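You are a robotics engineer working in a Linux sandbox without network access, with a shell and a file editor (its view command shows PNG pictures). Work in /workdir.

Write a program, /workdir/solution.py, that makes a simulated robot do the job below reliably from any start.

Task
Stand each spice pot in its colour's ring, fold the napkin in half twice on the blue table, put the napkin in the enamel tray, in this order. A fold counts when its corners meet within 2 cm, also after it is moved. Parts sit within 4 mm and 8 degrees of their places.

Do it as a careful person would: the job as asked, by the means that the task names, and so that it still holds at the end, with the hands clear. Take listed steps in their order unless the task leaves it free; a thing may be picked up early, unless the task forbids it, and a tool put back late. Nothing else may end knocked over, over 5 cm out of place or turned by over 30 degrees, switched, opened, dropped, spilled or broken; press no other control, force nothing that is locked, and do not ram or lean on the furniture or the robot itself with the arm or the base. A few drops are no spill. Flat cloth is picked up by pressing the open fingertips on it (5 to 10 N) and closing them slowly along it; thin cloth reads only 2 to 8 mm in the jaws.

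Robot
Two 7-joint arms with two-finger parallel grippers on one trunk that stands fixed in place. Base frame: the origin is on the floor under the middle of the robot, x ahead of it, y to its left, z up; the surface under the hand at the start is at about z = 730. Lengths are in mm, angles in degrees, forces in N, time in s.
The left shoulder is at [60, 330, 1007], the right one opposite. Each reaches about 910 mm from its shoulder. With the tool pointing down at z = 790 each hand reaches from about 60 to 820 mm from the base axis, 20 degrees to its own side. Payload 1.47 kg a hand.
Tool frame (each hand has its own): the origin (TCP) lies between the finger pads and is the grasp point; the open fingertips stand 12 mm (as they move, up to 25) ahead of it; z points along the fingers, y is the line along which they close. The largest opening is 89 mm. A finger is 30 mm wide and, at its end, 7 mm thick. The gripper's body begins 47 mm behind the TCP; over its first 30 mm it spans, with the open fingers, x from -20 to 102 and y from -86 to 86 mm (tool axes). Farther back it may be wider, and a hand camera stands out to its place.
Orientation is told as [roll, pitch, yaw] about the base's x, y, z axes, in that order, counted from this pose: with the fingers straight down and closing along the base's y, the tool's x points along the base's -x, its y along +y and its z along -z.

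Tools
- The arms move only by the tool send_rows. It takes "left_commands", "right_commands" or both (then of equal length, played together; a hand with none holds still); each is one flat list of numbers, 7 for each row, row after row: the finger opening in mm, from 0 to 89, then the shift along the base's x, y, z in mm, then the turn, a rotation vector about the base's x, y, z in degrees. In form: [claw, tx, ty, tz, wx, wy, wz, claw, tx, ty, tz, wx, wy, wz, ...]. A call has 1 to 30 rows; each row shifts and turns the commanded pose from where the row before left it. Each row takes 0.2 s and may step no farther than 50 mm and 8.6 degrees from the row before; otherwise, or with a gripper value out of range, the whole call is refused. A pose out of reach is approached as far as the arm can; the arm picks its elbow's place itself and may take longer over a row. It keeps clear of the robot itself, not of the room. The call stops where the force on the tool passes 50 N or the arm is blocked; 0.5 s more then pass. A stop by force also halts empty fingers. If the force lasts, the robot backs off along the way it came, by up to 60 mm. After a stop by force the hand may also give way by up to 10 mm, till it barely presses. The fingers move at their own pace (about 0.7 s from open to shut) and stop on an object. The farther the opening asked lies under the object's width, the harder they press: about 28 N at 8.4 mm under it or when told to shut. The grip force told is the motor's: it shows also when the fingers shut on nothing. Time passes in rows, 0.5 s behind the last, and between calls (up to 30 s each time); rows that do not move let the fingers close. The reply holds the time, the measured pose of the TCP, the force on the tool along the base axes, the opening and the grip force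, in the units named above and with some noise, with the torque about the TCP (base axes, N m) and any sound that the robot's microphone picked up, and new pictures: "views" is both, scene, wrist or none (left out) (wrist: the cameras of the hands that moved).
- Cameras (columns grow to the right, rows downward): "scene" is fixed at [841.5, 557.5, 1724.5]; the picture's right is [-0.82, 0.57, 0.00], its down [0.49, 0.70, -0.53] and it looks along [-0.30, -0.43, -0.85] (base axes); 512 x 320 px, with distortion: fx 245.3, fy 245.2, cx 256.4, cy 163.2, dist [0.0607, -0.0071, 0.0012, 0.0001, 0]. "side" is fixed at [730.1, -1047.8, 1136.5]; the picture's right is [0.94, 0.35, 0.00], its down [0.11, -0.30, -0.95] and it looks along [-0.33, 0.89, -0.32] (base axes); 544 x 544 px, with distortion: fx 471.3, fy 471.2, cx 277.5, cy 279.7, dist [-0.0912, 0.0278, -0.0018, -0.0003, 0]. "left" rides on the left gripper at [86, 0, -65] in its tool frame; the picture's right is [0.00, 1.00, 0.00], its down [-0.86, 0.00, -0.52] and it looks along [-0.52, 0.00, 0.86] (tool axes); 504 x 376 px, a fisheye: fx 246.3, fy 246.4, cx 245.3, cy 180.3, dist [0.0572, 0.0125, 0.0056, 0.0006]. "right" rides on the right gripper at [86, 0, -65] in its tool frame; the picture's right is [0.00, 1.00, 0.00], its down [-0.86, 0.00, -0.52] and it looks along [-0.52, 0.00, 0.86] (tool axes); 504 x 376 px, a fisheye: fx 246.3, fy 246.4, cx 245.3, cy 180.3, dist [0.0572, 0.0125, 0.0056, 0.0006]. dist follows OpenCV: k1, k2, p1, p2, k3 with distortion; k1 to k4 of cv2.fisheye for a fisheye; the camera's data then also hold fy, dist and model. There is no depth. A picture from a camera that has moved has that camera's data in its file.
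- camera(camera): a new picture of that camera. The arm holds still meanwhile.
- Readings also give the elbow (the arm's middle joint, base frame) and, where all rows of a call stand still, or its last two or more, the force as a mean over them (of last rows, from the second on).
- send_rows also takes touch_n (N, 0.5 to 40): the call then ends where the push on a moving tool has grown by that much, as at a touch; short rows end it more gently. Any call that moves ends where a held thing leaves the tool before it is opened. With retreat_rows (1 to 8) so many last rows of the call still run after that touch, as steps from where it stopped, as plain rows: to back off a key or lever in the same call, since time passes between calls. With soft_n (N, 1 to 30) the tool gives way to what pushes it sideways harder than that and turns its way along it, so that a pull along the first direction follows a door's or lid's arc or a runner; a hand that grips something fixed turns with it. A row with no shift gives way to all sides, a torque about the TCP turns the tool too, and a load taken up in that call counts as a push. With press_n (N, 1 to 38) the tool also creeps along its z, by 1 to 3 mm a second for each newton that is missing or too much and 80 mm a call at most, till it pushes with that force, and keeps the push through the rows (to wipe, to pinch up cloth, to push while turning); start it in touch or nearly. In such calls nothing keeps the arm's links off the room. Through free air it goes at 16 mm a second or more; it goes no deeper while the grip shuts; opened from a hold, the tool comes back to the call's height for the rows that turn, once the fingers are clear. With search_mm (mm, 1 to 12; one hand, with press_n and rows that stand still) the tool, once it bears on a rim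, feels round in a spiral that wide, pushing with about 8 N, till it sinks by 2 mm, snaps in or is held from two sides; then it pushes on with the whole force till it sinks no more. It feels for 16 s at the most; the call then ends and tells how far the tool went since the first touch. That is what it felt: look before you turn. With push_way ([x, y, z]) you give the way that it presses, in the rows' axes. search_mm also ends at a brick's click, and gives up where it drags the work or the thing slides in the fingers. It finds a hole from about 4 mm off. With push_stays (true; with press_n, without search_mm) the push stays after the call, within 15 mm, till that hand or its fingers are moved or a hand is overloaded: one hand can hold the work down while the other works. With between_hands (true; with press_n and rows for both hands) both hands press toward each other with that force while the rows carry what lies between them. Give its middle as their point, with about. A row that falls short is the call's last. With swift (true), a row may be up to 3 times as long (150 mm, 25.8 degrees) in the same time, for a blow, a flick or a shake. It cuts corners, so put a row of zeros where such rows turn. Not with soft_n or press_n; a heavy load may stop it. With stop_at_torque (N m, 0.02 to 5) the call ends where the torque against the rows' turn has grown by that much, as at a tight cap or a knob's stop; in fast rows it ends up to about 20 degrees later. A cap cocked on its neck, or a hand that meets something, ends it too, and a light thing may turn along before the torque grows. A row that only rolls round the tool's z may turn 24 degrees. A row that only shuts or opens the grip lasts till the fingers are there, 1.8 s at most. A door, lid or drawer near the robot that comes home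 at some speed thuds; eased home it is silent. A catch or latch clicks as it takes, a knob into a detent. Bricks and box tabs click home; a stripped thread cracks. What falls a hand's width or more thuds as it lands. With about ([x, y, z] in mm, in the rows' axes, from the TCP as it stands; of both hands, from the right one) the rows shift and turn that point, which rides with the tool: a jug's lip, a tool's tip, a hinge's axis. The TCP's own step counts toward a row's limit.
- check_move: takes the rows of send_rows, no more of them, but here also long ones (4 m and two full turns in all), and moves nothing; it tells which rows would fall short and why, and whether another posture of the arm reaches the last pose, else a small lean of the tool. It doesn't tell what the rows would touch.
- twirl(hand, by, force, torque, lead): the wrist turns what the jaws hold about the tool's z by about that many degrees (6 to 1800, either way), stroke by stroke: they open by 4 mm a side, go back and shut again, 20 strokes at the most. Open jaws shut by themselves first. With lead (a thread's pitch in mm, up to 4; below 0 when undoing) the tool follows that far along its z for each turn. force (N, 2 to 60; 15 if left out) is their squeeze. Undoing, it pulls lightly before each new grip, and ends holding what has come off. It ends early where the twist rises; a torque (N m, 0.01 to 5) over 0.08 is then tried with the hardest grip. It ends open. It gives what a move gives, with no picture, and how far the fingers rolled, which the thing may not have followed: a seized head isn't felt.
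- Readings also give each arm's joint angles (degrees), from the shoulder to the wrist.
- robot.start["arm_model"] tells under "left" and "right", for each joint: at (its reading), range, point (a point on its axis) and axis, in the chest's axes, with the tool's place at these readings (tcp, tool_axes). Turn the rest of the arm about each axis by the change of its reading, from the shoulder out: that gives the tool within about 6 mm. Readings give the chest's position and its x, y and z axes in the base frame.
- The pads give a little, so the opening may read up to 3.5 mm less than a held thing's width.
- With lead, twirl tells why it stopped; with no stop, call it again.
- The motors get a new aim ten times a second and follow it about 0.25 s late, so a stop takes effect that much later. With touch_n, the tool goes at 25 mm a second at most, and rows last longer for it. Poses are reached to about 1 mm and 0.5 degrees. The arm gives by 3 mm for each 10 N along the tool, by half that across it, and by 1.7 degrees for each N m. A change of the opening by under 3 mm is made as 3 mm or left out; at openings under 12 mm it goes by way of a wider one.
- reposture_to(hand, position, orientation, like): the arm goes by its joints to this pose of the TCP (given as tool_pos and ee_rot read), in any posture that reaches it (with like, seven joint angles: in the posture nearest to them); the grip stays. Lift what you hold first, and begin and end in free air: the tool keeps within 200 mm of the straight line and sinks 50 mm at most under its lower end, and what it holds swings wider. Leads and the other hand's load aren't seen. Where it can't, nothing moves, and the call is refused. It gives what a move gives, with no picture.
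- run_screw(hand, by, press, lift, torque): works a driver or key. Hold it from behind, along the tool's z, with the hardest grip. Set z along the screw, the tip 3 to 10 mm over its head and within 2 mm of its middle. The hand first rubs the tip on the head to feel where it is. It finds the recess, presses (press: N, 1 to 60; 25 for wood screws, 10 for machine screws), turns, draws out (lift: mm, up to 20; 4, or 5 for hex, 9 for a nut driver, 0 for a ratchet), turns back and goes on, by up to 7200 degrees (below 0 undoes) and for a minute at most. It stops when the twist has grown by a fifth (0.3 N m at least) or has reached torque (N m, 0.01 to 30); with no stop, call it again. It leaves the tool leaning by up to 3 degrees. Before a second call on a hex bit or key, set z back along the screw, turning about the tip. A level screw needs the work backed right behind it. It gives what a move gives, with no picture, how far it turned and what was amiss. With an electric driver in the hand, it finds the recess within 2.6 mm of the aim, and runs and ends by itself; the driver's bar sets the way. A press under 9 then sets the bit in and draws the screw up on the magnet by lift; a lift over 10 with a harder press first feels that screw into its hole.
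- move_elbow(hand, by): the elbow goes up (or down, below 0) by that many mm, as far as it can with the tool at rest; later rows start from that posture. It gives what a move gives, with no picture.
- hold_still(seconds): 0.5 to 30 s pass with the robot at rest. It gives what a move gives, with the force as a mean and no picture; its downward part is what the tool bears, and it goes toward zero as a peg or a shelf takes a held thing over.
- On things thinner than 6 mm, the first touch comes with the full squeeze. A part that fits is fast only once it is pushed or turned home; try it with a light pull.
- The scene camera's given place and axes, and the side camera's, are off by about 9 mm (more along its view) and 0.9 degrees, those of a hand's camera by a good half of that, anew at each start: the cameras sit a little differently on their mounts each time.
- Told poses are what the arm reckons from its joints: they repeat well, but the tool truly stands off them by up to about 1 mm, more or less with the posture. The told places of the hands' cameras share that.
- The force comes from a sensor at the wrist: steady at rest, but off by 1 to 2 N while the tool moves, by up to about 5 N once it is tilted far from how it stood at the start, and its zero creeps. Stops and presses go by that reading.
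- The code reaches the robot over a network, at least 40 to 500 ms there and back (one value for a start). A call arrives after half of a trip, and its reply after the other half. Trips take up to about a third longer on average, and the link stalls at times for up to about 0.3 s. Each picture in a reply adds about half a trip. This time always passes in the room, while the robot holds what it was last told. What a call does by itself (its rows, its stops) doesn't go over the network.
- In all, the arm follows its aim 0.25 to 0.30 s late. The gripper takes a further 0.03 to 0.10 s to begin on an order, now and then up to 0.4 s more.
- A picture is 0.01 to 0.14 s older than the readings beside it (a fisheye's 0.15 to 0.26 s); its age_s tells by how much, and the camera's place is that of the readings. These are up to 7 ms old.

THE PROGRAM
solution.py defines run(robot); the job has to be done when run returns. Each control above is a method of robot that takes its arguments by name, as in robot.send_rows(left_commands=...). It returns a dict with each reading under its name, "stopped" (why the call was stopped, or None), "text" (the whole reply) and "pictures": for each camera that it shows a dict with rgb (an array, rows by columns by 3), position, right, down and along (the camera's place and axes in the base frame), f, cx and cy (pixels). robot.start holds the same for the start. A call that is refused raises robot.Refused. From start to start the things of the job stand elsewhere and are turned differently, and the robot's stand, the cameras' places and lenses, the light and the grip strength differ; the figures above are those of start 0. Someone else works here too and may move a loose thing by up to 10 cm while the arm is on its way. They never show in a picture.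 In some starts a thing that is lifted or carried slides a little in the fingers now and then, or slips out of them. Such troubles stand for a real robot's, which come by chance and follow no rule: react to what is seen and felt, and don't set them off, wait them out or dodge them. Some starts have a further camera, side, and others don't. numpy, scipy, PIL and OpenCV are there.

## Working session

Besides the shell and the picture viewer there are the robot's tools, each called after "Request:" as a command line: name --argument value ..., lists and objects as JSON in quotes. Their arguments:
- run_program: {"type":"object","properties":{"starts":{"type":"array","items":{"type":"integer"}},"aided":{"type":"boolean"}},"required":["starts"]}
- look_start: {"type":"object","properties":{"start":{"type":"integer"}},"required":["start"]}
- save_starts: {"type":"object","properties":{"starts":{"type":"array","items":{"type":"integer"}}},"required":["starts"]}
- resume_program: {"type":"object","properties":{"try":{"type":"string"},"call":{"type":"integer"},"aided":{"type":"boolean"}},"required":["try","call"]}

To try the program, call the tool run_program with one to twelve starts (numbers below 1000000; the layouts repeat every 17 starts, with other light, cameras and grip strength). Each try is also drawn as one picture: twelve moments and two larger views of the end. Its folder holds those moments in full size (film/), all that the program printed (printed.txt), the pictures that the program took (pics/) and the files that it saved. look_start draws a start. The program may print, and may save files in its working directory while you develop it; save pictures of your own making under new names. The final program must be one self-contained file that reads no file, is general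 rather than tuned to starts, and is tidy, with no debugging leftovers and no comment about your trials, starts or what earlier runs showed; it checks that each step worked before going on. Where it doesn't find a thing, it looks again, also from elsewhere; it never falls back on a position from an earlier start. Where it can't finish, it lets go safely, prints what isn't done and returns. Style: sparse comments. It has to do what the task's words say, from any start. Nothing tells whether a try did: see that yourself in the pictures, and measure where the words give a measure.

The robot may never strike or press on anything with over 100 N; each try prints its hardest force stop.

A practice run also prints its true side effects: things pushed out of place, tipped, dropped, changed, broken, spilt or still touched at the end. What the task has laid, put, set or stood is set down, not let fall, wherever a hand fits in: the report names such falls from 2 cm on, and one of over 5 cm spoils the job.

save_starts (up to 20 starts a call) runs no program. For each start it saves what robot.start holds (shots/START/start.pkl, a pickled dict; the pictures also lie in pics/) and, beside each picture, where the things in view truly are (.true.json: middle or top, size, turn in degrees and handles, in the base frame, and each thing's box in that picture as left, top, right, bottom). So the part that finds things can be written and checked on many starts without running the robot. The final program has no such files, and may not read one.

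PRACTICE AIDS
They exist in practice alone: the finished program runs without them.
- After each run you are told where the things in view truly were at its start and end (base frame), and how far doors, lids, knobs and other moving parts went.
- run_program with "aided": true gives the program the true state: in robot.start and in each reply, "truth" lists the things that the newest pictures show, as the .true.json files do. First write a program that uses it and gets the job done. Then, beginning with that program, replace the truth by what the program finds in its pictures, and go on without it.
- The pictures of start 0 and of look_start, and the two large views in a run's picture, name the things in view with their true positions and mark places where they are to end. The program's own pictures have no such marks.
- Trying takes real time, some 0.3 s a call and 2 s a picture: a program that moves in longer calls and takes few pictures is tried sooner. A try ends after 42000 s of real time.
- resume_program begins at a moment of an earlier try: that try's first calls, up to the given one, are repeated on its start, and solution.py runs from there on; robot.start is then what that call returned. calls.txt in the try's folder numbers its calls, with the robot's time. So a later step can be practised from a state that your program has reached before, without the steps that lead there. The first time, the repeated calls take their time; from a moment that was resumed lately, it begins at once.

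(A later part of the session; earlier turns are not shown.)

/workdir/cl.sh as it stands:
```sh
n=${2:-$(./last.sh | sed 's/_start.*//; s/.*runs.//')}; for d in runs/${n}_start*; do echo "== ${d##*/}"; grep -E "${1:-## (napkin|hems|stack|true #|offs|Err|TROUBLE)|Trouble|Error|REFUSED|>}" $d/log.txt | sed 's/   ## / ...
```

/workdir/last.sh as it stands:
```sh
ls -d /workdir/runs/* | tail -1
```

```bash
cd /workdir; ./cl.sh "## (offs|plan|lag|half|quarter|Err|TROUBLE)|Trouble|Error|REFUSED|>"
```

```text
== 112_start1003
TROUBLE the white pot could not be picked up
TROUBLE the white pot could not be picked up
plan 205 635 [420. 111.1]
offs spread #345 [[333,-14,0],[323,8,12]] max 467
offs square_up #359 [[333,-4,0],[333,6,8]] max 477
half [162.1 349.4 168.1 353.2] [array([-3.9,14.9]),array([ 2.2,-1.4])]
offs see_half #380 [[7,-17,0],[4,-1,10]] max 343
lag left [ 3.9 42.1] [-16.6 3.8] 10
lag right [ 4. 56.9] [ 3.4 28. ] 40
lag left [23.3 36.6] [ 17.7 -11.2] -18
lag left [ 8.6 45.5] [-9.8 -9.3] -6
lag right [ 4.1 43. ] [ 8.7 43.1] 32
lag left [22.5 45.2] [ 24.7 -52.6] -33
lag left [ 9.1 90.8] [ 15.7 -10.5] 1
lag right [17.7 56.5] [ 7.6 61.3] 77
quarter [174.7 163.1 182.7 164.2] [11.5 12.8] [-12.8 -4.7]
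offs quartered #415 [[-55,98,4],[10,9,3],[-2,-3,10]] max 114
TROUBLE a pinch caught no cloth
half [171.6 167.5 173.3 153.2] [array([16.7,21.5]),array([-4.8,17.1])]
offs see_half #432 [[44,-79,1],[-3,-4,8]] max 94
TROUBLE the first fold's corners do not meet
TROUBLE the napkin slipped from the fingers
offs spread #524 [[-6,-338,-3],[-15,-333,0]] max 472
offs square_up #524 [[-6,-338,-3],[-15,-333,0]] max 472
half [158.4 345.9 166.5 350.9] [array([-6.7,12. ]),array([1.6,2.3])]
offs see_half #545 [[-1,-341,0],[-3,-334,0]] max 348
lag left [ 2.7 53.2] [-10.6 25.2] 39
lag right [ 6.7 39.2] [-16.7 15.8] 25
quarter [182.3 167. 171.7 167.1] [-6.5 15.5] [-0.7 6. ]
offs quartered #571 [[3,18,3],[-9,15,-2],[-3,4,-1]] max 18
quarter [157.1 178.4 163.6 157.6] [20.2 -7.2] [-10.8 -4.4]
offs quartered #599 [[21,2,5],[15,3,-1],[-1,-2,-1]] max 23
Error Traceback (most recent call last):
spy.Trouble: the napkin's corners have drifted apart in the tray
== 112_start1010
plan 260 685 [455. 163.9]
offs spread #252 [[330,-12,0],[326,9,13]] max 468
offs square_up #266 [[335,-6,0],[329,1,6]] max 476
half [163. 344.3 168.6 350.3] [array([-1.3,15.6]),array([ 1.5,-0.6])]
offs see_half #287 [[6,-15,-1],[1,-1,5]] max 342
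lag left [ 2. 50.8] [-8.5 7.8] 0
lag right [20.3 55.7] [26.4 21.9] 17
lag left [13.7 40.2] [ 3.4 -4.3] -9
lag right [11.7 45. ] [15.7 8.9] 13
lag left [16.8 42.3] [ 8.1 -3.6] -10
lag right [ 7.4 46.8] [10. 12.] 21
lag left [14.8 45. ] [10.5 -1.7] -11
lag right [10. 44.9] [ 9.7 51.2] 37
lag left [13.4 41.4] [ 14.9 -51.8] -34
quarter [180.2 166.6 181.7 162.3] [-1.6 -0.3] [-4.6 2.1]
offs quartered #322 [[14,-2,1],[15,-3,0],[-1,-2,1]] max 16
quarter [150.5 160. 165.6 177.2] [ 9.5 -0.3] [10.6 -6. ]
offs quartered #350 [[5,-15,0],[-6,-9,0],[-3,2,1]] max 19
offs home #362 [[15,4,1],[8,-6,1],[-4,-1,2]] max 20
== 112_start1012
plan 205 690 [420. 159.8]
offs spread #257 [[317,-12,0],[330,5,6]] max 463
offs square_up #271 [[322,-5,0],[333,1,4]] max 469
half [177.7 337. 163.5 347.5] [array([-16.9, 8.5]),array([-0.7, 8.2])]
offs see_half #292 [[-24,6,6],[3,13,6]] max 343
lag left [ 8.1 42.7] [12.8 -9.9] -15
lag right [10.8 59. ] [21.6 20. ] 17
lag left [ 3.1 50.7] [ 2.9 -11.3] -27
lag right [20.4 40.9] [27.2 3.7] 6
lag left [ 4.4 60.7] [10. -9.2] -25
lag right [21. 40.3] [25.7 3.9] 11
lag left [ 4.4 69.6] [-16.9 -47. ] -27
lag right [27.7 38.7] [38.4 44.7] 28
lag left [24.1 87.9] [18.9 -8.1] -25
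lag right [ 9.1 67.6] [19.3 73.9] 83
quarter [178. 167.6 167.5 173.3] [ 7. -4.2] [ -1.8 -10.3]
offs quartered #327 [[-10,32,15],[-26,19,5],[-4,10,5]] max 37
quarter [169.8 169.1 179.9 160.4] [-2.1 -1.4] [-1.4 -8.1]
offs quartered #355 [[37,4,10],[27,34,3],[16,5,7]] max 44
offs home #367 [[12,36,12],[-17,41,3],[3,17,8]] max 44
== 112_start1013
plan 205 685 [420. 125.4]
TROUBLE a pinch caught no cloth
offs spread #282 [[318,-4,0],[331,4,0]] max 466
offs square_up #282 [[318,-4,0],[331,4,0]] max 466
half [162.1 344. 166.6 349. ] [array([-4.1,14. ]),array([ 2.2,-2.3])]
offs see_half #303 [[6,-12,-5],[0,-5,1]] max 342
lag left [ 9.6 54.4] [ 12.7 -20.9] -20
lag right [16.2 55. ] [28.2 -4.1] -3
lag left [ 1.6 71.8] [ 8. -4.9] -14
lag right [25.4 59.7] [-2.2 -0.8] -3
lag left [-1.2 74.3] [ 5.5 -1.4] -15
lag right [28.4 59.7] [39.2 -0.5] -1
quarter [177. 151.3 190.7 163.8] [-5. 9.7] [16.4 -5.6]
offs quartered #332 [[28,23,0],[27,3,0],[-3,-9,0]] max 45
TROUBLE the second fold's corners do not meet
 > right hand out of reach,approached as far as the arm can: row 2 (row 2: the arm would meet the other arm; short by 4.0 mm and 0.0 degrees)
 > right hand out of reach,approached as far as the arm can: row 1 (row 1: the arm would meet the other arm; short by 43.0 mm and 0.0 degrees)
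347 reposture_to REFUSED it found no way there; nothing moved
half [164. 257.3 161.8 264.2] [array([9. ,8.6]),array([ 0.4,-2.6])]
offs see_half #352 [[0,1,-1],[-2,-8,0]] max 183
TROUBLE the first fold's corners do not meet
offs spread #466 [[329,-6,0],[329,-7,0]] max 470
offs square_up #494 [[337,4,0],[337,-2,0]] max 478
half [160.5 345.1 166.2 351.2] [array([-7.8,13.4]),array([ 4.9,-3. ])]
offs see_half #515 [[9,-13,1],[8,-11,0]] max 345
lag left [11.7 48.6] [-14.9 5.6] 11
lag right [ 0.5 52.3] [4.2 1. ] 13
lag left [27.9 40.3] [ 0.8 -3.2] -4
lag right [-12.7 48.6] [-5. 23.] 13
lag left [34.9 38.6] [ 10.5 -12.4] -23
lag right [-9.8 37.2] [-37.6 -4.8] 10
lag left [26.7 49.1] [ 0. -2.7] -13
lag right [-2.8 43.2] [3.9 2.3] 17
542 reposture_to REFUSED it found no way there; nothing moved
quarter [178.9 162.2 168.8 154. ] [5.8 0.5] [-11.1 1.4]
offs quartered #548 [[-4,-12,7],[1,-8,1],[4,-11,0]] max 14
quarter [137.4 157.6 167.7 162.7] [2.7 2.8] [ -5.1 -15.4]
offs quartered #576 [[-11,-1,6],[-11,2,1],[-12,-4,0]] max 13
Error Traceback (most recent call last):
spy.Trouble: the napkin's corners have drifted apart in the tray
```

```bash
cd /workdir && ls && wc -l m[0-9]_*.py && cat m1_motion.py
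```

```text
__pycache__
cam.py
cl.sh
cloth_driver.py
crop.py
dev.py
ds.py
dump.py
dump2.py
dv.py
dv_old.py
exp1.py
full_aided.py
jog.bak
kin.py
last.sh
lat.py
lw.py
m1_motion.py
m1_old.bak
m2_sight.py
m3_pots.py
m4_spices.py
m5_linen.py
m6_cloth.py
m6_old.bak
m6_v2.bak
m6_v3.bak
m7_job.py
m7_v2.bak
m7_v3.bak
map.py
mont.py
o.sh
om.py
oo.sh
orth.py
pics
pk.py
pl.sh
pots_driver.py
q.txt
runs
shots
show.sh
solution.py
spy.py
start0
t1.py
t10.py
t11.py
t12.py
t13.py
t14.py
t15.py
t16.py
t17.py
t18.py
t19.py
t2.py
t20.py
t21.py
t3.py
t4.py
t5.py
t6.py
t7.py
t8.py
t9.py
truth.py
v
v.sh
vv.py
vw.py
w.sh
wr.py
wx.py
xp.py
zoom.py
  226 m1_motion.py
  143 m2_sight.py
  176 m3_pots.py
  315 m4_spices.py
  155 m5_linen.py
  216 m6_cloth.py
  313 m7_job.py
 1544 total
from itertools import permutations

import numpy as np
import cv2
from scipy import ndimage as ndi
from scipy.optimize import least_squares, linear_sum_assignment
from scipy.spatial.transform import Rotation

HANDS = ("left", "right")
SIDE = {"left": 1, "right": -1}
DOWN = np.diag([-1.0, 1.0, -1.0])
UP = np.array([0.0, 0.0, 1.0])
STILL = [0] * 6
OPEN = 88
TABLE = 730
HIGH = TABLE + 160


class Trouble(Exception):
    pass


def norm(v):
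    return float(np.linalg.norm(v))


def unit(v):
    return np.asarray(v, float) / (norm(v) + 1e-9)


def heading(v):
    return float(np.degrees(np.arctan2(v[1], v[0])))


def way(angle):
    return np.array([np.cos(np.radians(angle)), np.sin(np.radians(angle))])


def across(v):
    return np.array([-v[1], v[0]])


def wrap(angle, period=360):
    return (angle + period / 2) % period - period / 2


def at(xy, z):
    return np.array([xy[0], xy[1], z], float)


def turn(vector):
    return Rotation.from_rotvec(vector, degrees=True).as_matrix()


def facing(angle, lean=0.0, toward=None):
    """Tool pointing down, its camera on the side `angle`, its fingertips leaning out `toward`."""
    toward = angle if toward is None else toward
    return turn(-lean * at(across(way(toward)), 0)) @ turn((angle + 180) * UP) @ DOWN


def reach_of_tips(opening):
    return float(np.interp(opening, [0, 20, 40, 60, 75, 89], [25, 26, 24.8, 21.7, 17.6, 12.5]))


def tips(xy, z, angle, opening=0, lean=0.0, toward=None):
    """Place, axes and opening of a hand whose fingertips stand at xy, z."""
    R = facing(angle, lean, toward)
    return at(xy, z) - R[:, 2] * reach_of_tips(opening), R, opening


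def row(pose, goal):
    """The row that leads from one (place, axes, opening) to another."""
    return [goal[2], *(goal[0] - pose[0]), *Rotation.from_matrix(goal[1] @ pose[1].T).as_rotvec(degrees=True)]


def need(done, what):
    if not done:
        raise Trouble(what)


class Arm:
    def __init__(self, model, start):
        axes, chest = np.array(start["chest axes"], float), np.array(start["chest position"], float)
        self.zero, self.range = np.array(model["at"], float), np.array(model["range"], float)
        self.points = np.array(model["point"]) @ axes + chest
        self.axes = np.array([unit(a) for a in np.array(model["axis"]) @ axes])
        self.tcp = np.array(model["tcp"]) @ axes + chest
        self.tool = (np.array(model["tool_axes"]) @ axes).T
        self.shoulder = self.points[1]

    def forward(self, q):
        R, t, points, axes = np.eye(3), np.zeros(3), [], []
        for point, axis, angle in zip(self.points, self.axes, q - self.zero):
            points.append(R @ point + t)
            axes.append(R @ axis)
            Q = cv2.Rodrigues(axes[-1] * np.radians(angle))[0]
            R, t = Q @ R, Q @ (t - points[-1]) + points[-1]
        return R @ self.tcp + t, R @ self.tool, np.array(points), np.array(axes)

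    def posture(self, p, R, wrist=25, elbow=0):
        """Joint angles for this pose, or None: the last joint near `wrist`, the elbow `elbow` mm out to the left."""
        out = p - self.shoulder
        side = at(across(unit(out[:2])), 0)
        q = np.array([heading(out) * np.sign(self.axes[0, 2]), 10, 0, 100, 0, 70, 0.0])
        if elbow:
            q[:3] += [-60, 25, 60]
        _, now, _, axes = self.forward(q)
        q[6] = Rotation.from_matrix(R @ now.T).as_rotvec(degrees=True) @ axes[6]
        for _ in range(40):
            x, now, points, axes = self.forward(q)
            if elbow:
                off, slope = elbow - (points[3] - self.shoulder) @ side, np.cross(axes[:3], points[3] - points[:3]) @ side
            else:
                off, slope = -200 * np.radians(q[2]), [0, 0, 200]
            error = np.r_[p - x, 200 * Rotation.from_matrix(R @ now.T).as_rotvec(), off]
            if norm(error) < 1:
                q[6] = wrap(q[6] - wrist) + wrist
                return q
            J = np.vstack([np.cross(axes, x - points).T, 200 * axes.T, np.r_[slope, 0, 0, 0, 0]])
            dq = np.degrees(J.T @ np.linalg.solve(J @ J.T + 200 * np.eye(7), error))
            q += dq * min(1, 20 / np.abs(dq).max())
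            q[:6] = np.clip(q[:6], self.range[:6, 0] + 3, self.range[:6, 1] - 3)
            q[3] = max(q[3], 28)
        return None

    def reaches(self, p, R):
        q = self.posture(p, R, wrist=0)
        return q is not None and abs(q[6]) < 165


class Rig:
    def __init__(self, robot):
        self.robot, self.state = robot, robot.start
        self.arm = {h: Arm(robot.start["arm_model"][h], robot.start) for h in HANDS}
        self.claw = {h: OPEN if self.gap(h) > 80 else self.gap(h) * (self.gap(h) > 15) for h in HANDS}

    def place(self, hand):
        return np.array(self.state[hand + "_tool_pos"], float)

    def axes(self, hand):
        return Rotation.from_euler("xyz", self.state[hand + "_ee_rot"], degrees=True).as_matrix() @ DOWN

    def gap(self, hand):
        return self.state[hand + "_finger_gap"]

    def force(self, hand):
        return np.array(self.state[hand + "_contact_force"], float)

    def joints(self, hand):
        return np.array(self.state[hand + "_joint angles"], float)

    def rows(self, rows, **options):
        """Plays rows; tells whether they all ran."""
        for hand, table in rows.items():
            table = np.array(table, float).reshape(-1, 7)
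            self.claw[hand] = table[-1, 0]
            options[hand + "_commands"] = table.ravel().tolist()
        self.state = self.robot.send_rows(**options)
        return not self.state["stopped"] and "out of reach" not in self.state["text"]

    def move(self, paths, step=45, **options):
        """Each hand runs through its list of (place, axes, opening); what is left out stays."""
        now = {h: (self.place(h), self.axes(h), self.claw[h]) for h in paths}
        rows = {h: [] for h in paths}
        for goals in zip(*paths.values()):
            legs = {}
            for hand, goal in zip(paths, goals):
                goal = [a if b is None else b for a, b in zip(now[hand], [*goal, None, None])]
                spin = Rotation.from_matrix(goal[1] @ now[hand][1].T).as_rotvec(degrees=True)
                legs[hand] = np.r_[np.asarray(goal[0], float) - now[hand][0], spin]
                now[hand] = goal
            n = int(np.ceil(max(max(norm(d[:3]) / step, norm(d[3:]) / 8, 1) for d in legs.values())))
            for hand, leg in legs.items():
                rows[hand] += [[now[hand][2], *(leg / n)]] * n
        count = len(next(iter(rows.values())))
        return all(self.rows({h: r[k:k + 30] for h, r in rows.items()}, **options) for k in range(0, count, 30))

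    def go(self, hand, place=None, axes=None, opening=None, **options):
        return self.move({hand: [(place, axes, opening)]}, **options)

    def grip(self, hands, opening, **options):
        return self.rows({h: [[opening, 0, 0, 0, 0, 0, 0]] * 2 for h in hands}, **options)

    def swing(self, hand, place, axes, **manner):
        """Through free air to a pose, with the elbow up and the wrist unwound."""
        place = np.asarray(place, float)
        q = self.arm[hand].posture(place, axes, **manner)
        if q is None:
            return False
        q[6] = np.clip(q[6], -172, 172)
        rot = Rotation.from_matrix(axes @ DOWN).as_euler("xyz", degrees=True)
        try:
            self.state = self.robot.reposture_to(
                hand=hand, position=place.tolist(), orientation=rot.tolist(), like=q.tolist())
        except self.robot.Refused:
            return False
        return not self.state["stopped"] and norm(self.place(hand) - place) < 8

    def fly(self, hand, place, axes):
        """Up, over and down to a pose."""
        self.rise([hand], HIGH)
        return self.swing(hand, at(place, max(place[2], HIGH)), axes) and (place[2] >= HIGH or self.go(hand, place))

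    def flies(self, hand, place, axes):
        return all(self.arm[hand].reaches(at(place, z), axes) for z in {max(place[2], HIGH), place[2]})

    def bearing(self, hand, xy):
        return heading(xy[:2] - self.arm[hand].shoulder[:2])

    def reaching(self, hand, xy, z, angle, opening=0):
        """Like tips, but leaning where the upright tool would be too far from the shoulder or too near."""
        out = xy - self.arm[hand].shoulder[:2]
        upright = np.clip(norm(out), 190, np.interp(z, [735, 875, 1035, 1100], [705, 690, 640, 605]))
        return tips(xy, z, angle, opening, np.clip((norm(out) - upright) / 3.3, -20, 40), heading(out))

    def rise(self, hands, z=880):
        low = [h for h in hands if self.place(h)[2] < z - 5]
        return not low or self.move({h: [(at(self.place(h), z),)] for h in low})

    def rest(self, hand):
        """Out of the other hand's way."""
        goal = np.array([330, SIDE[hand] * 400, 1000.0])
        if norm(self.place(hand) - goal) > 30:
            self.rise([hand])
            if not self.swing(hand, goal, facing(SIDE[hand] * 90)):
                self.go(hand, goal)
```

```bash
cd /workdir && cat m6_cloth.py
```

```text
ELBOW, COURSE = 140, 56
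DEEP, MARGIN, FLAP = 44, 12, 55
OUT = np.array([1.0, 0.0])
DESCENT = ((156, 92), (86, 92), (36, 58), (8, 36), (0, 28), (0, 19), (0, 11))
ASTRAY = "a hand could not get over the napkin"


class Cloth:
    """Two-handed work on the napkin. Pairs of points list the left hand's first."""

    def __init__(self, rig):
        self.rig = rig

    def holds(self, hands=HANDS):
        return all(0.5 < self.rig.gap(h) < 16 for h in hands)

    def span(self):
        return norm(self.fingertips("left") - self.fingertips("right"))

    def middle(self):
        return (self.fingertips("left") + self.fingertips("right")) / 2

    def fingertips(self, hand):
        return (self.rig.place(hand) + self.rig.axes(hand)[:, 2] * reach_of_tips(0))[:2]

    def hover(self, spots, angles, opening):
        """Both hands come to stand over their spots."""
        rig, z = self.rig, TABLE + 110
        rig.rise(HANDS)
        if any(norm(self.fingertips(h) - s) > 90 or abs(wrap(heading(rig.axes(h)[:, 0]) - a)) > 45
               for h, s, a in zip(HANDS, spots, angles)):
            if abs(wrap(angles[0])) < 45:
                self.line_up(spots, angles, z + 30)
            else:
                if norm(rig.place("right")[:2] - spots[0]) < 260:
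                    rig.rest("right")
                for hand, spot, angle in zip(HANDS, [spots[0], spots[1] - [0, 60]], angles):
                    need(rig.swing(hand, *rig.reaching(hand, spot, z + 30, angle)[:2]), ASTRAY)
        need(rig.move({h: [rig.reaching(h, s, z, a, opening)] for h, s, a in zip(HANDS, spots, angles)}), ASTRAY)

    def line_up(self, spots, angles, z):
        """One hand behind the other: the left elbow must stand outward to pass over the right wrist."""
        rig = self.rig
        rig.rest("right")
        need(rig.swing("left", *tips(spots[0], z, angles[0])[:2], elbow=ELBOW), ASTRAY)
        need(rig.swing("right", *tips([spots[1][0], min(spots[1][1] - 200, -100)], z, angles[1])[:2], wrist=-100), ASTRAY)

    def close(self, pose, opening, floor, force):
        """Presses the open fingertips down and shuts them slowly; pose(k, width) is hand k's pose."""
        rig = self.rig
        above = {h: [(pose(k, opening)[0] + UP * (floor + d), pose(k, opening)[1], opening) for d in (40, 3)]
                 for k, h in enumerate(HANDS)}
        need(rig.move(above), "the fingers could not be set on the napkin")
        for push in sorted({min(force, 9), force}):
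            rig.rows({h: [[opening, *STILL]] * 4 for h in HANDS}, press_n=push)
        widths = np.linspace(opening, 16, int(round((opening - 16) / 6)) + 1)
        rows = {h: [] for h in HANDS}
        for k, hand in enumerate(HANDS):
            rows[hand] += [row(pose(k, wide), pose(k, narrow)) for wide, narrow in zip(widths, widths[1:])]
            drift = (pose(k, 10)[0] - pose(k, 16)[0]) * [1, 1, 0]
            rows[hand] += [[0, *drift, 0, 0, 0]] * 2 + [[0, *STILL]] * 6
        rig.rows(rows, press_n=force)
        rig.rows({h: [[0, 0, 0, 1.8, 0, 0, 0]] * 4 + [[0, *STILL]] * 3 for h in HANDS})  # the fingers jam while they bear
        need(self.holds(), "a pinch caught no cloth")

    def pinch(self, spots, inward, opening=46, floor=TABLE + 1, lean=0, force=8):
        """Both fingers of each hand stand on the cloth and close along `inward`."""
        angles = [heading(across(n) * np.sign(across(n) @ (s - np.mean(spots, 0)))) for s, n in zip(spots, inward)]
        self.hover(spots, angles, opening)
        self.close(lambda k, width: tips(spots[k], width / 2 * np.sin(np.radians(lean)), angles[k], width,
                                         lean, heading(inward[k])), opening, floor, force)

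    def scoop(self, ends, inward):
        """One finger pins the doubled cloth inside its edge, the other brings both layers' edges in from outside."""
        along = unit(ends[0] - ends[1])
        pins = [end - SIDE[h] * MARGIN * along + DEEP * inward for h, end in zip(HANDS, ends)]
        angles, opening, step = [heading(along), heading(-along)], DEEP + 11, 1.65

        def pose(k, width):
            lean = np.degrees(np.arcsin(step / (max(width, 16) + 7)))
            return tips(pins[k] - inward * width / 2, step / 2, angles[k], width, lean, heading(inward))

        self.hover([p - inward * opening / 2 for p in pins], angles, opening)
        self.close(pose, opening, TABLE + 1, 9)

    def abreast(self, hand, span, middle, z, angle, opening=0):
        """A hand's pose, `angle` being the heading from the right hand to the left."""
        return self.rig.reaching(hand, middle + SIDE[hand] * span / 2 * way(angle), z, angle + 90 - 90 * SIDE[hand], opening)

    def travel(self, path, span, step):
        return self.rig.move({h: [self.abreast(h, span, *stop) for stop in path] for h in HANDS}, step=step)

    def carry(self, path, span, step=25):
        moved = self.travel(path, span, step)
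        need(self.holds(), "the napkin slipped from the fingers")
        need(moved, "the hands were stopped while carrying the napkin")

    def tauten(self):
        apart = at(unit(self.fingertips("left") - self.fingertips("right")), 0) * 3
        count = int(np.clip((NAPKIN - self.span()) / 6, 1, 30))
        self.rig.rows({h: [[0, *(SIDE[h] * apart), 0, 0, 0]] * count for h in HANDS}, touch_n=2)
        need(self.holds(), "the napkin slipped from the fingers")
        return self.span() - 3

    def lay(self, end, ahead, length):
        """Hangs the held edge out taut and draws the cloth down along `ahead`, until the hands are low over `end`."""
        start = end - ahead * (length + 15)
        self.carry([(start - 20 * ahead, TABLE + length + 26, 90)], self.span(), step=45)
        span = self.tauten()
        stops = [(-25, length + 4), (30, length - 24), (length - 25, 40), (length + 22, 30)]
        self.carry([(start + s * ahead, TABLE + z, 90) for s, z in stops], span, step=35)
        return span

    def drop_edge(self, end, ahead, span):
        """Lets go of an edge that was laid down turned over."""
        rig = self.rig
        self.carry([(end + 15 * ahead, TABLE + 12, 90)], span)
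        rig.grip(HANDS, 50)
        rig.move({h: [(rig.place(h) + at(20 * ahead, 60),)] for h in HANDS})

    def smooth_edge(self, end, forward, span):
        """Lets go of an edge by undoing its pinches on the table."""
        rig = self.rig
        self.carry([(end, TABLE + 2, 90)], span, step=10)
        rig.rows({h: [[0, *STILL]] * 3 for h in HANDS}, press_n=8)
        widths = [0, *range(12, 43, 6)]
        rig.rows({h: [[b, forward * (b - a) / 2, SIDE[h] * (b - a) / 6, reach_of_tips(b) - reach_of_tips(a), 0, 0, 0]
                      for a, b in zip(widths, widths[1:])] + [[widths[-1], *STILL]] for h in HANDS}, press_n=8)
        rig.rows({h: [[widths[-1], 0, 0, dz, 0, 0, 0] for dz in (10, 30, 30)] for h in HANDS})

    def stretch(self, ends, inward, shifts):
        """Presses the ends of an edge flat and draws them along the table by `shifts`."""
        rig, along = self.rig, unit(ends[0] - ends[1])
        spots = [end - SIDE[h] * 14 * along + 21 * inward for h, end in zip(HANDS, ends)]
        angles = [heading(along), heading(-along)]
        self.hover(spots, angles, 24)
        need(rig.move({h: [tips(s, TABLE + z, a, 24) for z in (40, 6)] for h, s, a in zip(HANDS, spots, angles)}), ASTRAY)
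        rig.rows({h: [[24, *STILL]] * 5 for h in HANDS}, press_n=7)
        rig.rows({h: [[24, *(shift / 6), 0, 0, 0, 0]] * 6 + [[24, *STILL]] * 8 for h, shift in zip(HANDS, shifts)}, press_n=9)
        rig.rows({h: [[24, 0, 0, dz, 0, 0, 0] for dz in (10, 40, 40)] for h in HANDS})

    def double(self, ends, crease, ahead):
        """Lifts the cloth by the ends of its middle line till its halves hang together, and lays it down so."""
        along, end = unit(ends[0] - ends[1]), crease - 36 * ahead
        self.pinch([ends[0] - 14 * along, ends[1] + 14 * along], [across(along)] * 2)
        self.carry([(self.middle(), TABLE + 175, heading(along))], self.span(), 35)
        self.drop_edge(end, ahead, self.lay(end, ahead, 149))

    def arc(self, landing, angle):
        """The way of a turned edge from its highest point down to `landing`."""
        return [(landing + s * way(angle + 90), TABLE + z, angle) for s, z in DESCENT]

    def raise_edge(self, ends):
        """Takes the left edge, which lies between `ends`, and begins to turn it over; gives the hands' span."""
        angle = heading(ends[0] - ends[1])
        self.scoop(ends, way(angle - 90))
        start, span = self.middle(), self.span()
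        self.carry([(start + s * way(angle - 90), TABLE + z, angle) for s, z in ((8, 21), (33, 55))], span)
        return span

    def sweep_edge(self, ahead, span):
        """Lets go of a turned edge, sweeps its flap over and strokes it out."""
        middle, angle = self.middle(), heading(self.fingertips("left") - self.fingertips("right"))
        sweep = [(6, 0, 12), (12, 0, 24), (20, 8, 24), (50, 8, 24), (55, 50, 24), (-26, 50, 24), (-26, -3, 24)]
        for stops in (sweep[:2], sweep[2:]):
            self.travel([(middle + ahead * s, TABLE + 9 + dz, angle, width) for s, dz, width in stops], span, 20)
        self.stroke_out(ahead)

    def stroke_out(self, ahead):
        """One finger pins the cloth while the other strokes the edge out."""
        rig, widths = self.rig, np.arange(24, 79, 6)
        rig.rows({h: [[24, *STILL]] * 4 for h in HANDS}, press_n=8)
        rig.rows({h: [[b, *(ahead * (b - a) / 2), reach_of_tips(b) - reach_of_tips(a), 0, 0, 0]
                      for a, b in zip(widths, widths[1:])] + [[widths[-1], *STILL]] * 10 for h in HANDS}, press_n=8)
        rig.rows({h: [[widths[-1], 0, 0, dz, 0, 0, 0] for dz in (10, 30, 40)] for h in HANDS})

    def turn_back(self, spots, angle):
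        """Opens the second fold again."""
        left = way(angle + 90)
        self.pinch(spots, [left] * 2)
        start = self.middle()
        self.carry([(start + s * left, TABLE + z, angle) for s, z in ((5, 35), (50, 100), (140, 125), (225, 85), (270, 25), (275, 10))], self.span())
        self.rig.grip(HANDS, 50)

    def lay_alone(self, hand, middle):
        """One hand lays what it holds across the table."""
        rig = self.rig
        rig.move({hand: [rig.reaching(hand, middle + [0, SIDE[hand] * y], TABLE + z, SIDE[hand] * 90)
                         for y, z in ((-130, 340), (-60, 280), (130, 40), (150, 8))]}, step=35)

    def squeeze(self, corner, out, floor):
        """The left fingers stand on either side of a corner that points along `out`, and gather it; gives their place and heading."""
        rig, spot = self.rig, corner - 25 * way(out)
        angle = rig.bearing("left", spot) + 50 + wrap(out - rig.bearing("left", spot) - 50, 180)
        poses = [tips(spot, floor, angle, width) for width in np.linspace(84, 16, 12)]
        rig.rise(["left"])
        need(rig.swing("left", poses[0][0] + 120 * UP, poses[0][1]) and rig.go("left", poses[0][0] + 32 * UP, *poses[0][1:])
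             and rig.go("left", poses[0][0] + 4 * UP, touch_n=5), ASTRAY)
        rig.rows({"left": [[84, *STILL]] * 5}, press_n=4)
        rig.rows({"left": [row(a, b) for a, b in zip(poses, poses[1:])] + [[0, *STILL]] * 8}, press_n=4)
        rig.rows({"left": [[0, 0, 0, 1, 0, 0, 0]] * 4 + [[0, *STILL]] * 3})
        need(self.holds(["left"]), "a pinch caught no cloth")
        return spot, angle

    def drag_in(self, corner, out, tray):
        """Draws the folded napkin by its closed corner over a corner of the tray, its loose corners trailing."""
        rig, outside = self.rig, tray.inset(corner) < 0
        spot, angle = self.squeeze(corner, out, TABLE if outside else TRAY_FLOOR)
        course = COURSE - wrap(COURSE - tray.angle - 45, 90)
        twist, ahead = wrap(course - out), way(course)
        path = [tips(spot + 20 * way(course + twist / 4), TABLE + 15, angle + twist / 4),
                tips(spot + 60 * way(course + twist / 8), RIM + 12, angle + twist * 2 / 3)] * int(outside)
        path += [tips(tray.centre + s * ahead, RIM + z, angle + twist) for s, z in ((-150, 18), (0, 16), (70, -4), (95, -17))
                 if s > min((spot - tray.centre) @ ahead, 90)]
        need(rig.move({"left": path}, step=12) and self.holds(["left"]), "the napkin slipped from the fingers")
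        rig.rows({"left": [[width, *STILL] for width in (15, 30, 45)] + [[45, 0, 0, 30, 0, 0, 0]] * 3})
```

```bash
cd /workdir && cat m7_job.py
```

```text
NEAR_LEFT, FAR_LEFT, FAR_RIGHT, NEAR_RIGHT = range(4)
AIM = np.array([4, 0])
SIGNS = np.array([[1, -1], [-1, -1], [-1, 1], [1, 1]])


class Linen:
    """Takes the napkin from the tray, spreads and folds it near the table's edge, and puts it back."""

    def __init__(self, rig, eyes, stand):
        self.rig, self.eyes, self.cloth, self.stand = rig, eyes, Cloth(rig), stand[:2]
        self.tray = self.home = None
        self.done, self.side = 0, -1

    def look(self, spot, distance=440):
        """A view of this spot; a near one is from straight above."""
        self.rig.rest("right")
        self.rig.rise(["left"])
        if self.rig.claw["left"] != OPEN:
            self.rig.grip(["left"], OPEN)
        slant, tilt = (26, 0) if distance > 380 else (15, 15)
        return self.eyes.look("left", at(spot, TABLE), distance, -self.rig.bearing("left", spot), slant, tilt)

    def survey(self):
        """Finds the table's edges and the tray, and chooses where to work."""
        eyes = self.eyes
        for view in filter(None, (self.look(spot, 400) for spot in [(380, 50), (380, 420), (580, 300)])):
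            eyes.chart(view)
        labels, _ = ndi.label(ndi.binary_opening(eyes.bare, iterations=2))
        top = eyes.places[labels == 1 + np.bincount(labels.ravel())[1:].argmax()]
        self.edge, self.left = np.sort(top[:, 0])[60] + 5, np.sort(top[:, 1])[-40] - 5
        clear = STAND + 35 + NAPKIN / 2
        if self.stand[1] + clear > 175:
            self.push_stand(40)
        middle = max(self.stand[1] + clear, min(35, self.left - 485))
        self.centre = np.array([max(250, self.edge + 25) + NAPKIN / 2, middle])
        self.see_tray(Tray([580, 290], -90))
        print("   ## plan", self.edge, self.left, self.centre)

    def push_stand(self, by):
        """Makes room: eases the spice stand to the right with two fingertips."""
        rig, start = self.rig, self.stand + [0, STAND + 20]
        poses = [tips(start - [0, s], TABLE + z, 90, 50, 8, -90) for s, z in ((0, 130), (0, 30), (0, 4), (by + 9, 4), (by, 4), (by, 130))]
        if rig.swing("left", *poses[0][:2]) and rig.move({"left": poses[1:3]}, touch_n=4):
            rig.move({"left": poses[3:]}, step=8)
            self.stand = self.stand - [0, by]

    def see_tray(self, guess):
        for shift in ([0, 0], [-120, 0], [100, 100], [0, -180]):
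            view = self.look(guess.centre + shift, 400)
            if found := view and find_tray(view, guess, 210):
                self.tray = found
                print("   ## tray", found.centre, found.angle)
                return view
        raise Trouble("the tray was not found")

    def take_tray(self):
        """The left hand takes the tray by a wall."""
        rig = self.rig
        for _ in range(5):
            guess = self.tray
            rig.rise(["left"])
            need(rig.swing("left", *guess.handle(RIM + 150)[:2]), "the hand could not get over the tray")
            self.tray = find_tray(self.eyes.view("left"), guess, 110)
            if self.tray is None:
                self.see_tray(guess)
            elif norm(self.tray.centre - guess.centre) < 25:
                print("   ## tray", self.tray.centre, self.tray.angle)
                if rig.move({"left": [self.tray.handle(RIM + 46, 24)]}) and rig.move({"left": [self.tray.handle(RIM + 14)]}, touch_n=6):
                    rig.grip(["left"], 0)
                    if 1.5 < rig.gap("left") < 9:
                        return
                rig.grip(["left"], 24)
                rig.rise(["left"])
                rig.grip(["left"], OPEN)
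        raise Trouble("the fingers did not get round the tray's wall")

    def slide_tray(self, goal, within=12):
        """Slides the tray to `goal`, turning it well clear of the table's edges; gives a view of it there."""
        rig = self.rig
        for _ in range(4):
            self.take_tray()
            self.home, tray = self.home or self.tray, self.tray
            end = goal or self.home
            path = [end]
            if abs(end.angle - tray.angle) > 25:
                x, y = (tray.centre + end.centre) / 2
                path.insert(0, Tray([max(x, self.edge + 180), min(y, self.left - 170)], (tray.angle + end.angle) / 2 - 10))
            rig.move({"left": [pose.handle(RIM + 14.5) for pose in path]}, step=20)
            axes = rig.axes("left")
            angle = tray.angle + wrap(heading(axes[:, 0]) - 90 - tray.angle)
            rig.grip(["left"], 24)
            view = self.see_tray(Tray(rig.place("left")[:2] + TRAY * way(angle), angle))
            if norm(self.tray.centre - end.centre) < within and abs(self.tray.angle - end.angle) < within / 2:
                return view
        raise Trouble("the tray did not follow the hand")

    def on_table(self, places):
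        return ((places[..., 0] > self.edge + 6) & (places[..., 1] < self.left - 6) & (self.tray.inset(places) < -3)
                & (np.linalg.norm(places - self.stand, axis=-1) > STAND + 8))

    def see_napkin(self, spot=None, distance=440):
        """The napkin as it lies on the table, or None."""
        spot = self.centre if spot is None else spot
        for _ in range(3):
            view = self.look(spot, distance)
            napkin = view and find_napkin(view, spot, 300, self.on_table)
            if not napkin or napkin.whole:
                break
            spot = napkin.middle
        if napkin:
            print("   ## napkin", round(napkin.area, 2), napkin.whole, napkin.corners().round().astype(int).tolist())
        return napkin

    def lift_out(self):
        """Brings the tray near, takes the napkin by its near corners and draws it out onto the table."""
        cloth = self.cloth
        view = self.slide_tray(Tray([self.edge + 140, min(max(385, self.centre[1] + 280), 430, self.left - 175)], -180))
        tray = self.tray
        napkin = find_napkin(view, tray.centre, 150, lambda places: tray.inset(places) > -5, TRAY_FLOOR + 2, 0.5)
        need(napkin, "the napkin was not found")
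        axes = np.array([way(tray.angle), way(tray.angle - 90)])
        corners = [axes @ (napkin.extreme([1, SIDE[h]] @ axes) - tray.centre) for h in HANDS]
        print("   ## in tray", np.array(corners).round().tolist())
        spots = [tray.centre + [min(u - 31, 77), SIDE[h] * np.clip(SIDE[h] * v - 14, 66, 92)] @ axes for h, (u, v) in zip(HANDS, corners)]
        cloth.pinch(spots, [-axes[0]] * 2, 42, TRAY_FLOOR + 1, lean=3, force=9)
        middle, span = cloth.middle(), cloth.span()
        cloth.carry([(middle, TABLE + 85, 90)], span, 45)
        cloth.carry([(middle + [20, -40], TABLE + 250, 90), (middle + [30, -140], TABLE + 330, 90)], span + 50, 45)
        end = np.array([self.centre[0] + 145, max(min(self.centre[1], tray.centre[1] - TRAY - 175), self.stand[1] + STAND + 192)])
        cloth.drop_edge(end, OUT, cloth.lay(end, OUT, 300))
        self.side = -1

    def best_edge(self, napkin, side):
        """The two corners to lift next, the left first: the napkin's own if they show, and rather those on this `side` along x."""
        choices = []
        for (score, left), (other, right) in permutations(napkin.points(), 2):
            skew, inward = abs(wrap(heading(left - right) - 90)), across(unit(right - left))
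            inward *= np.sign(inward @ (napkin.middle - left))
            if skew < 60 and 150 < norm(left - right) < NAPKIN + 12:
                beyond = max(((left - napkin.outline) @ inward).max() - 25, 0)
                choices.append((score + other + 0.5 * (inward[0] * side < 0) - skew / 90 - beyond / 100, left, right, inward))
        need(choices, "no edge of the napkin could be taken")
        return max(choices, key=lambda choice: choice[0])[1:]

    def lay_again(self, napkin):
        """Lifts the napkin by one edge and lays it out."""
        cloth = self.cloth
        *corners, inward = self.best_edge(napkin, self.side)
        spots, closings = zip(*(napkin.hold(corner, inward) for corner in corners))
        print("   ## edge", np.array(corners).round().tolist(), np.array(spots).round().tolist(), [round(heading(c)) for c in closings])
        cloth.pinch(spots, closings)
        side, angle, middle, span = -np.sign(inward[0]), heading(spots[0] - spots[1]), cloth.middle(), cloth.span() - 10
        end = self.centre + [130 if side > 0 else -117, 0]
        cloth.carry([(middle, TABLE + 50, angle), ((middle + end - [side * 309, 0]) / 2, TABLE + 200, (angle + 90) / 2)], span, 45)
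        cloth.smooth_edge(end, side, cloth.lay(end, side * OUT, 294))
        self.side = -side

    def spread(self):
        """Leaves the napkin flat and square to the table, and the tray out of its way."""
        for _ in range(9):
            napkin, clear = self.see_napkin(), self.centre[1] + NAPKIN / 2 + TRAY + 45
            if not napkin:
                self.lift_out()
            elif self.tray.centre[1] < clear - 8:
                self.slide_tray(Tray([self.edge + 140, clear + 5], -180))
            elif napkin.flat() and np.abs(np.abs(napkin.corners() - self.centre) - NAPKIN / 2).max() < 45:
                return napkin
            else:
                self.lay_again(napkin)
        raise Trouble("the napkin could not be spread out")

    def inward(self, corners, k):
        """The two square ways into the napkin from corner k: along x, then along y."""
        ahead = unit(corners[FAR_LEFT] + corners[FAR_RIGHT] - corners[NEAR_LEFT] - corners[NEAR_RIGHT])
        ahead = unit(ahead + across(unit(corners[NEAR_RIGHT] + corners[FAR_RIGHT] - corners[NEAR_LEFT] - corners[FAR_LEFT])))
        return np.array([ahead, across(ahead)]) * SIGNS[k][:, None]

    def shortfall(self, napkin, k, hems, expected=(3, 3)):
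        """How far the top layer's corner lies inside corner k of the outline."""
        inward = self.inward(napkin.corners(), k)
        corner, top = napkin.stack(inward, hems, expected)
        return inward @ (top - corner)

    def see_lag(self, hand, inward):
        """While the turned edge is held low: how far short of the corner ahead this hand's end would fall; or None."""
        view, tip = self.eyes.view(hand), self.cloth.fingertips(hand)
        below = find_napkin(view, tip - 55 * inward[1], 70, lambda p: self.on_table(p) & ((tip - p) @ inward[1] > 10), least=300)
        above = find_napkin(view, tip + [-30, 110] @ inward, 110, lambda p: self.on_table(p) & ((p - tip) @ inward[1] > 10), TABLE + 7)
        if not (below and above):
            return None
        corner = below.extreme(-inward.sum(0))
        stripes = [above.stripes(tip + [8, 25] @ inward, heading(d), 10)[2] for d in inward]
        by_crease = [inward[0] @ (tip - corner) - 8, 2 * ((above.outline - corner) @ inward[1]).max() - NAPKIN - 17]
        short = by_crease + wrap(((stripes - corner) * inward).sum(1) - self.hems[NEAR_LEFT] - by_crease, PITCH)
        print("   ## lag", hand, inward @ (tip - corner), short, round(by_crease[1]))
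        return short

    def square_up(self, napkin):
        """Stretches the near and far edges to their full length, one straight behind the other."""
        for ends, sign in (([NEAR_LEFT, NEAR_RIGHT], 1), ([FAR_LEFT, FAR_RIGHT], -1)):
            corners = napkin.corners()
            ahead, along = self.inward(corners, NEAR_RIGHT)
            places = corners @ along
            shifts = (places.max() + places.min()) / 2 + np.array([1, -1]) * (NAPKIN / 2 + 1) - places[ends]
            print("   ## shifts", shifts)
            if np.abs(shifts).max() > 8:
                self.cloth.stretch(corners[ends], sign * ahead, np.outer(shifts, along))
                napkin = self.see_napkin()
                need(napkin and napkin.flat(), "the napkin does not lie flat")
        return napkin

    def fold_once(self):
        napkin = self.square_up(self.spread())
        corners, even = napkin.corners(), NAPKIN % PITCH / 2
        hems = np.array([self.shortfall(napkin, k, (0, 0), (even, even)) for k in range(4)])
        self.hems = even + SIGNS * (SIGNS * (hems - even)).mean(0)
        self.cloth.double([corners[:2].mean(0), corners[2:].mean(0)], self.centre - [140, 0], -OUT)
        self.side = 1

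    def see_half(self):
        napkin = self.see_napkin(self.centre - [55, 0], 360)
        need(napkin, "the napkin was not found")
        misses = [norm(self.shortfall(napkin, k, self.hems[k], (3, 8))) for k in (FAR_LEFT, FAR_RIGHT)]
        print("   ## half", napkin.sides(), [self.shortfall(napkin, k, self.hems[k], (3, 8)) for k in (FAR_LEFT, FAR_RIGHT)])
        return napkin if np.abs(napkin.sides() - [168, 338] * 2).max() < 20 and max(misses) < 22 else None

    def quartered(self, napkin, k):
        """Whether the napkin is folded twice with its corners together at the outline's corner k."""
        hems = self.hems[NEAR_LEFT, ::1 if k == FAR_RIGHT else -1]
        print("   ## quarter", napkin.sides(), self.shortfall(napkin, k, hems), self.shortfall(napkin, (k + 1) % 4, hems))
        return np.abs(napkin.sides() - 168).max() < 20 and norm(self.shortfall(napkin, k, hems)) < 17

    def fold_again(self):
        cloth, napkin = self.cloth, self.see_half()
        if not napkin:
            self.done = 0
            raise Trouble("the first fold's corners do not meet")
        corners = napkin.corners()
        ways = [self.inward(corners, k) for k in (FAR_RIGHT, NEAR_RIGHT)]
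        back, left = ways[0]
        span = cloth.raise_edge(corners[FAR_LEFT] + np.outer([0, 166], back))
        spots, path = corners[FAR_RIGHT] + np.outer([MARGIN, MARGIN + span], back) + FLAP * left, []
        for _ in range(5):
            arc = cloth.arc(spots.mean(0), heading(spots[0] - spots[1]))
            cloth.carry(path + arc, span)
            far, near = (AIM if lag is None else lag for lag in map(self.see_lag, HANDS, ways))
            misses = np.array([far, [far[0], np.clip(near[1], far[1] - 30, far[1] + 30)]]) - AIM
            if (np.abs(misses) < [[4.5, 4.5], [4.5, 7]]).all():
                break
            spots, path = spots - 0.85 * misses @ ways[0], arc[3::-1]
        cloth.sweep_edge(-left, span)
        napkin = self.see_napkin(spots.mean(0) + 30 * left, 260)
        need(napkin, "the napkin was not found")
        if not self.quartered(napkin, FAR_RIGHT):
            cloth.turn_back(spots - 10 * left, heading(-back))
            raise Trouble("the second fold's corners do not meet")
        self.tip = napkin.corners()[NEAR_LEFT]

    def see_tip(self):
        """Notes where the folded napkin's closed corner is; gives the way it points."""
        view = self.look(self.tip, 400)
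        napkin = view and find_napkin(view, self.tip, 270, lambda p: self.on_table(p) | (self.tray.inset(p) > -4), TABLE + 4, 0.5)
        need(napkin, "the napkin was not found")
        corners = napkin.corners()
        k = np.linalg.norm(corners - self.tip, axis=1).argmin()
        self.tip = corners[k]
        return heading(corners[k] - corners[k - 2])

    def put_in(self):
        if self.tray.inset(self.tip) < 65 and (self.tip - self.tray.centre) @ way(COURSE) < 0:
            self.slide_tray(Tray(self.tip + 275 * way(COURSE), COURSE - 225))
        out = self.see_tip()
        try:
            self.cloth.drag_in(self.tip, out, self.tray)
        finally:
            if self.rig.place("left")[2] < RIM + 50:
                self.tip = self.cloth.fingertips("left") + 15 * way(COURSE)

    def set_down(self):
        """Leaves the hands empty and clear; a napkin that still hangs from one is laid on the table first."""
        rig = self.rig
        holders = [h for h in HANDS if self.cloth.holds([h]) and rig.place(h)[2] > TABLE + 130][:1]
        for hand in sorted(HANDS, key=lambda h: h in holders):
            if hand in holders:
                rig.rest(HANDS[hand == "left"])
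                self.cloth.lay_alone(hand, self.centre)
            elif self.cloth.holds([hand]):
                rig.go(hand, at(rig.place(hand), min(rig.place(hand)[2], TABLE + 40)), touch_n=3)
            rig.grip([hand], max(rig.claw[hand], 35))
            rig.rise([hand])

    def check(self, view):
        napkin = find_napkin(view, self.tray.centre, 200, lambda places: self.tray.inset(places) > -60, TRAY_FLOOR + 4, 0.5)
        need(napkin and self.tray.inset(napkin.outline).min() > -5, "the napkin does not lie within the tray")
        need(self.quartered(napkin, NEAR_RIGHT), "the napkin's corners have drifted apart in the tray")

    def fold_and_put_away(self):
        self.survey()
        steps, troubles = [self.fold_once, self.fold_again, self.put_in], []
        try:
            while self.done < len(steps):
                need(len(troubles) < 12, f"the napkin is not folded in the tray: {troubles[-1:]}")
                try:
                    steps[self.done]()
                    self.done += 1
                except Trouble as trouble:
                    print("   ## TROUBLE", trouble)
                    troubles.append(str(trouble))
                    self.set_down()
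            self.check(self.look(self.tray.centre, 260))
        finally:
            if self.home:
                self.slide_tray(None)
```

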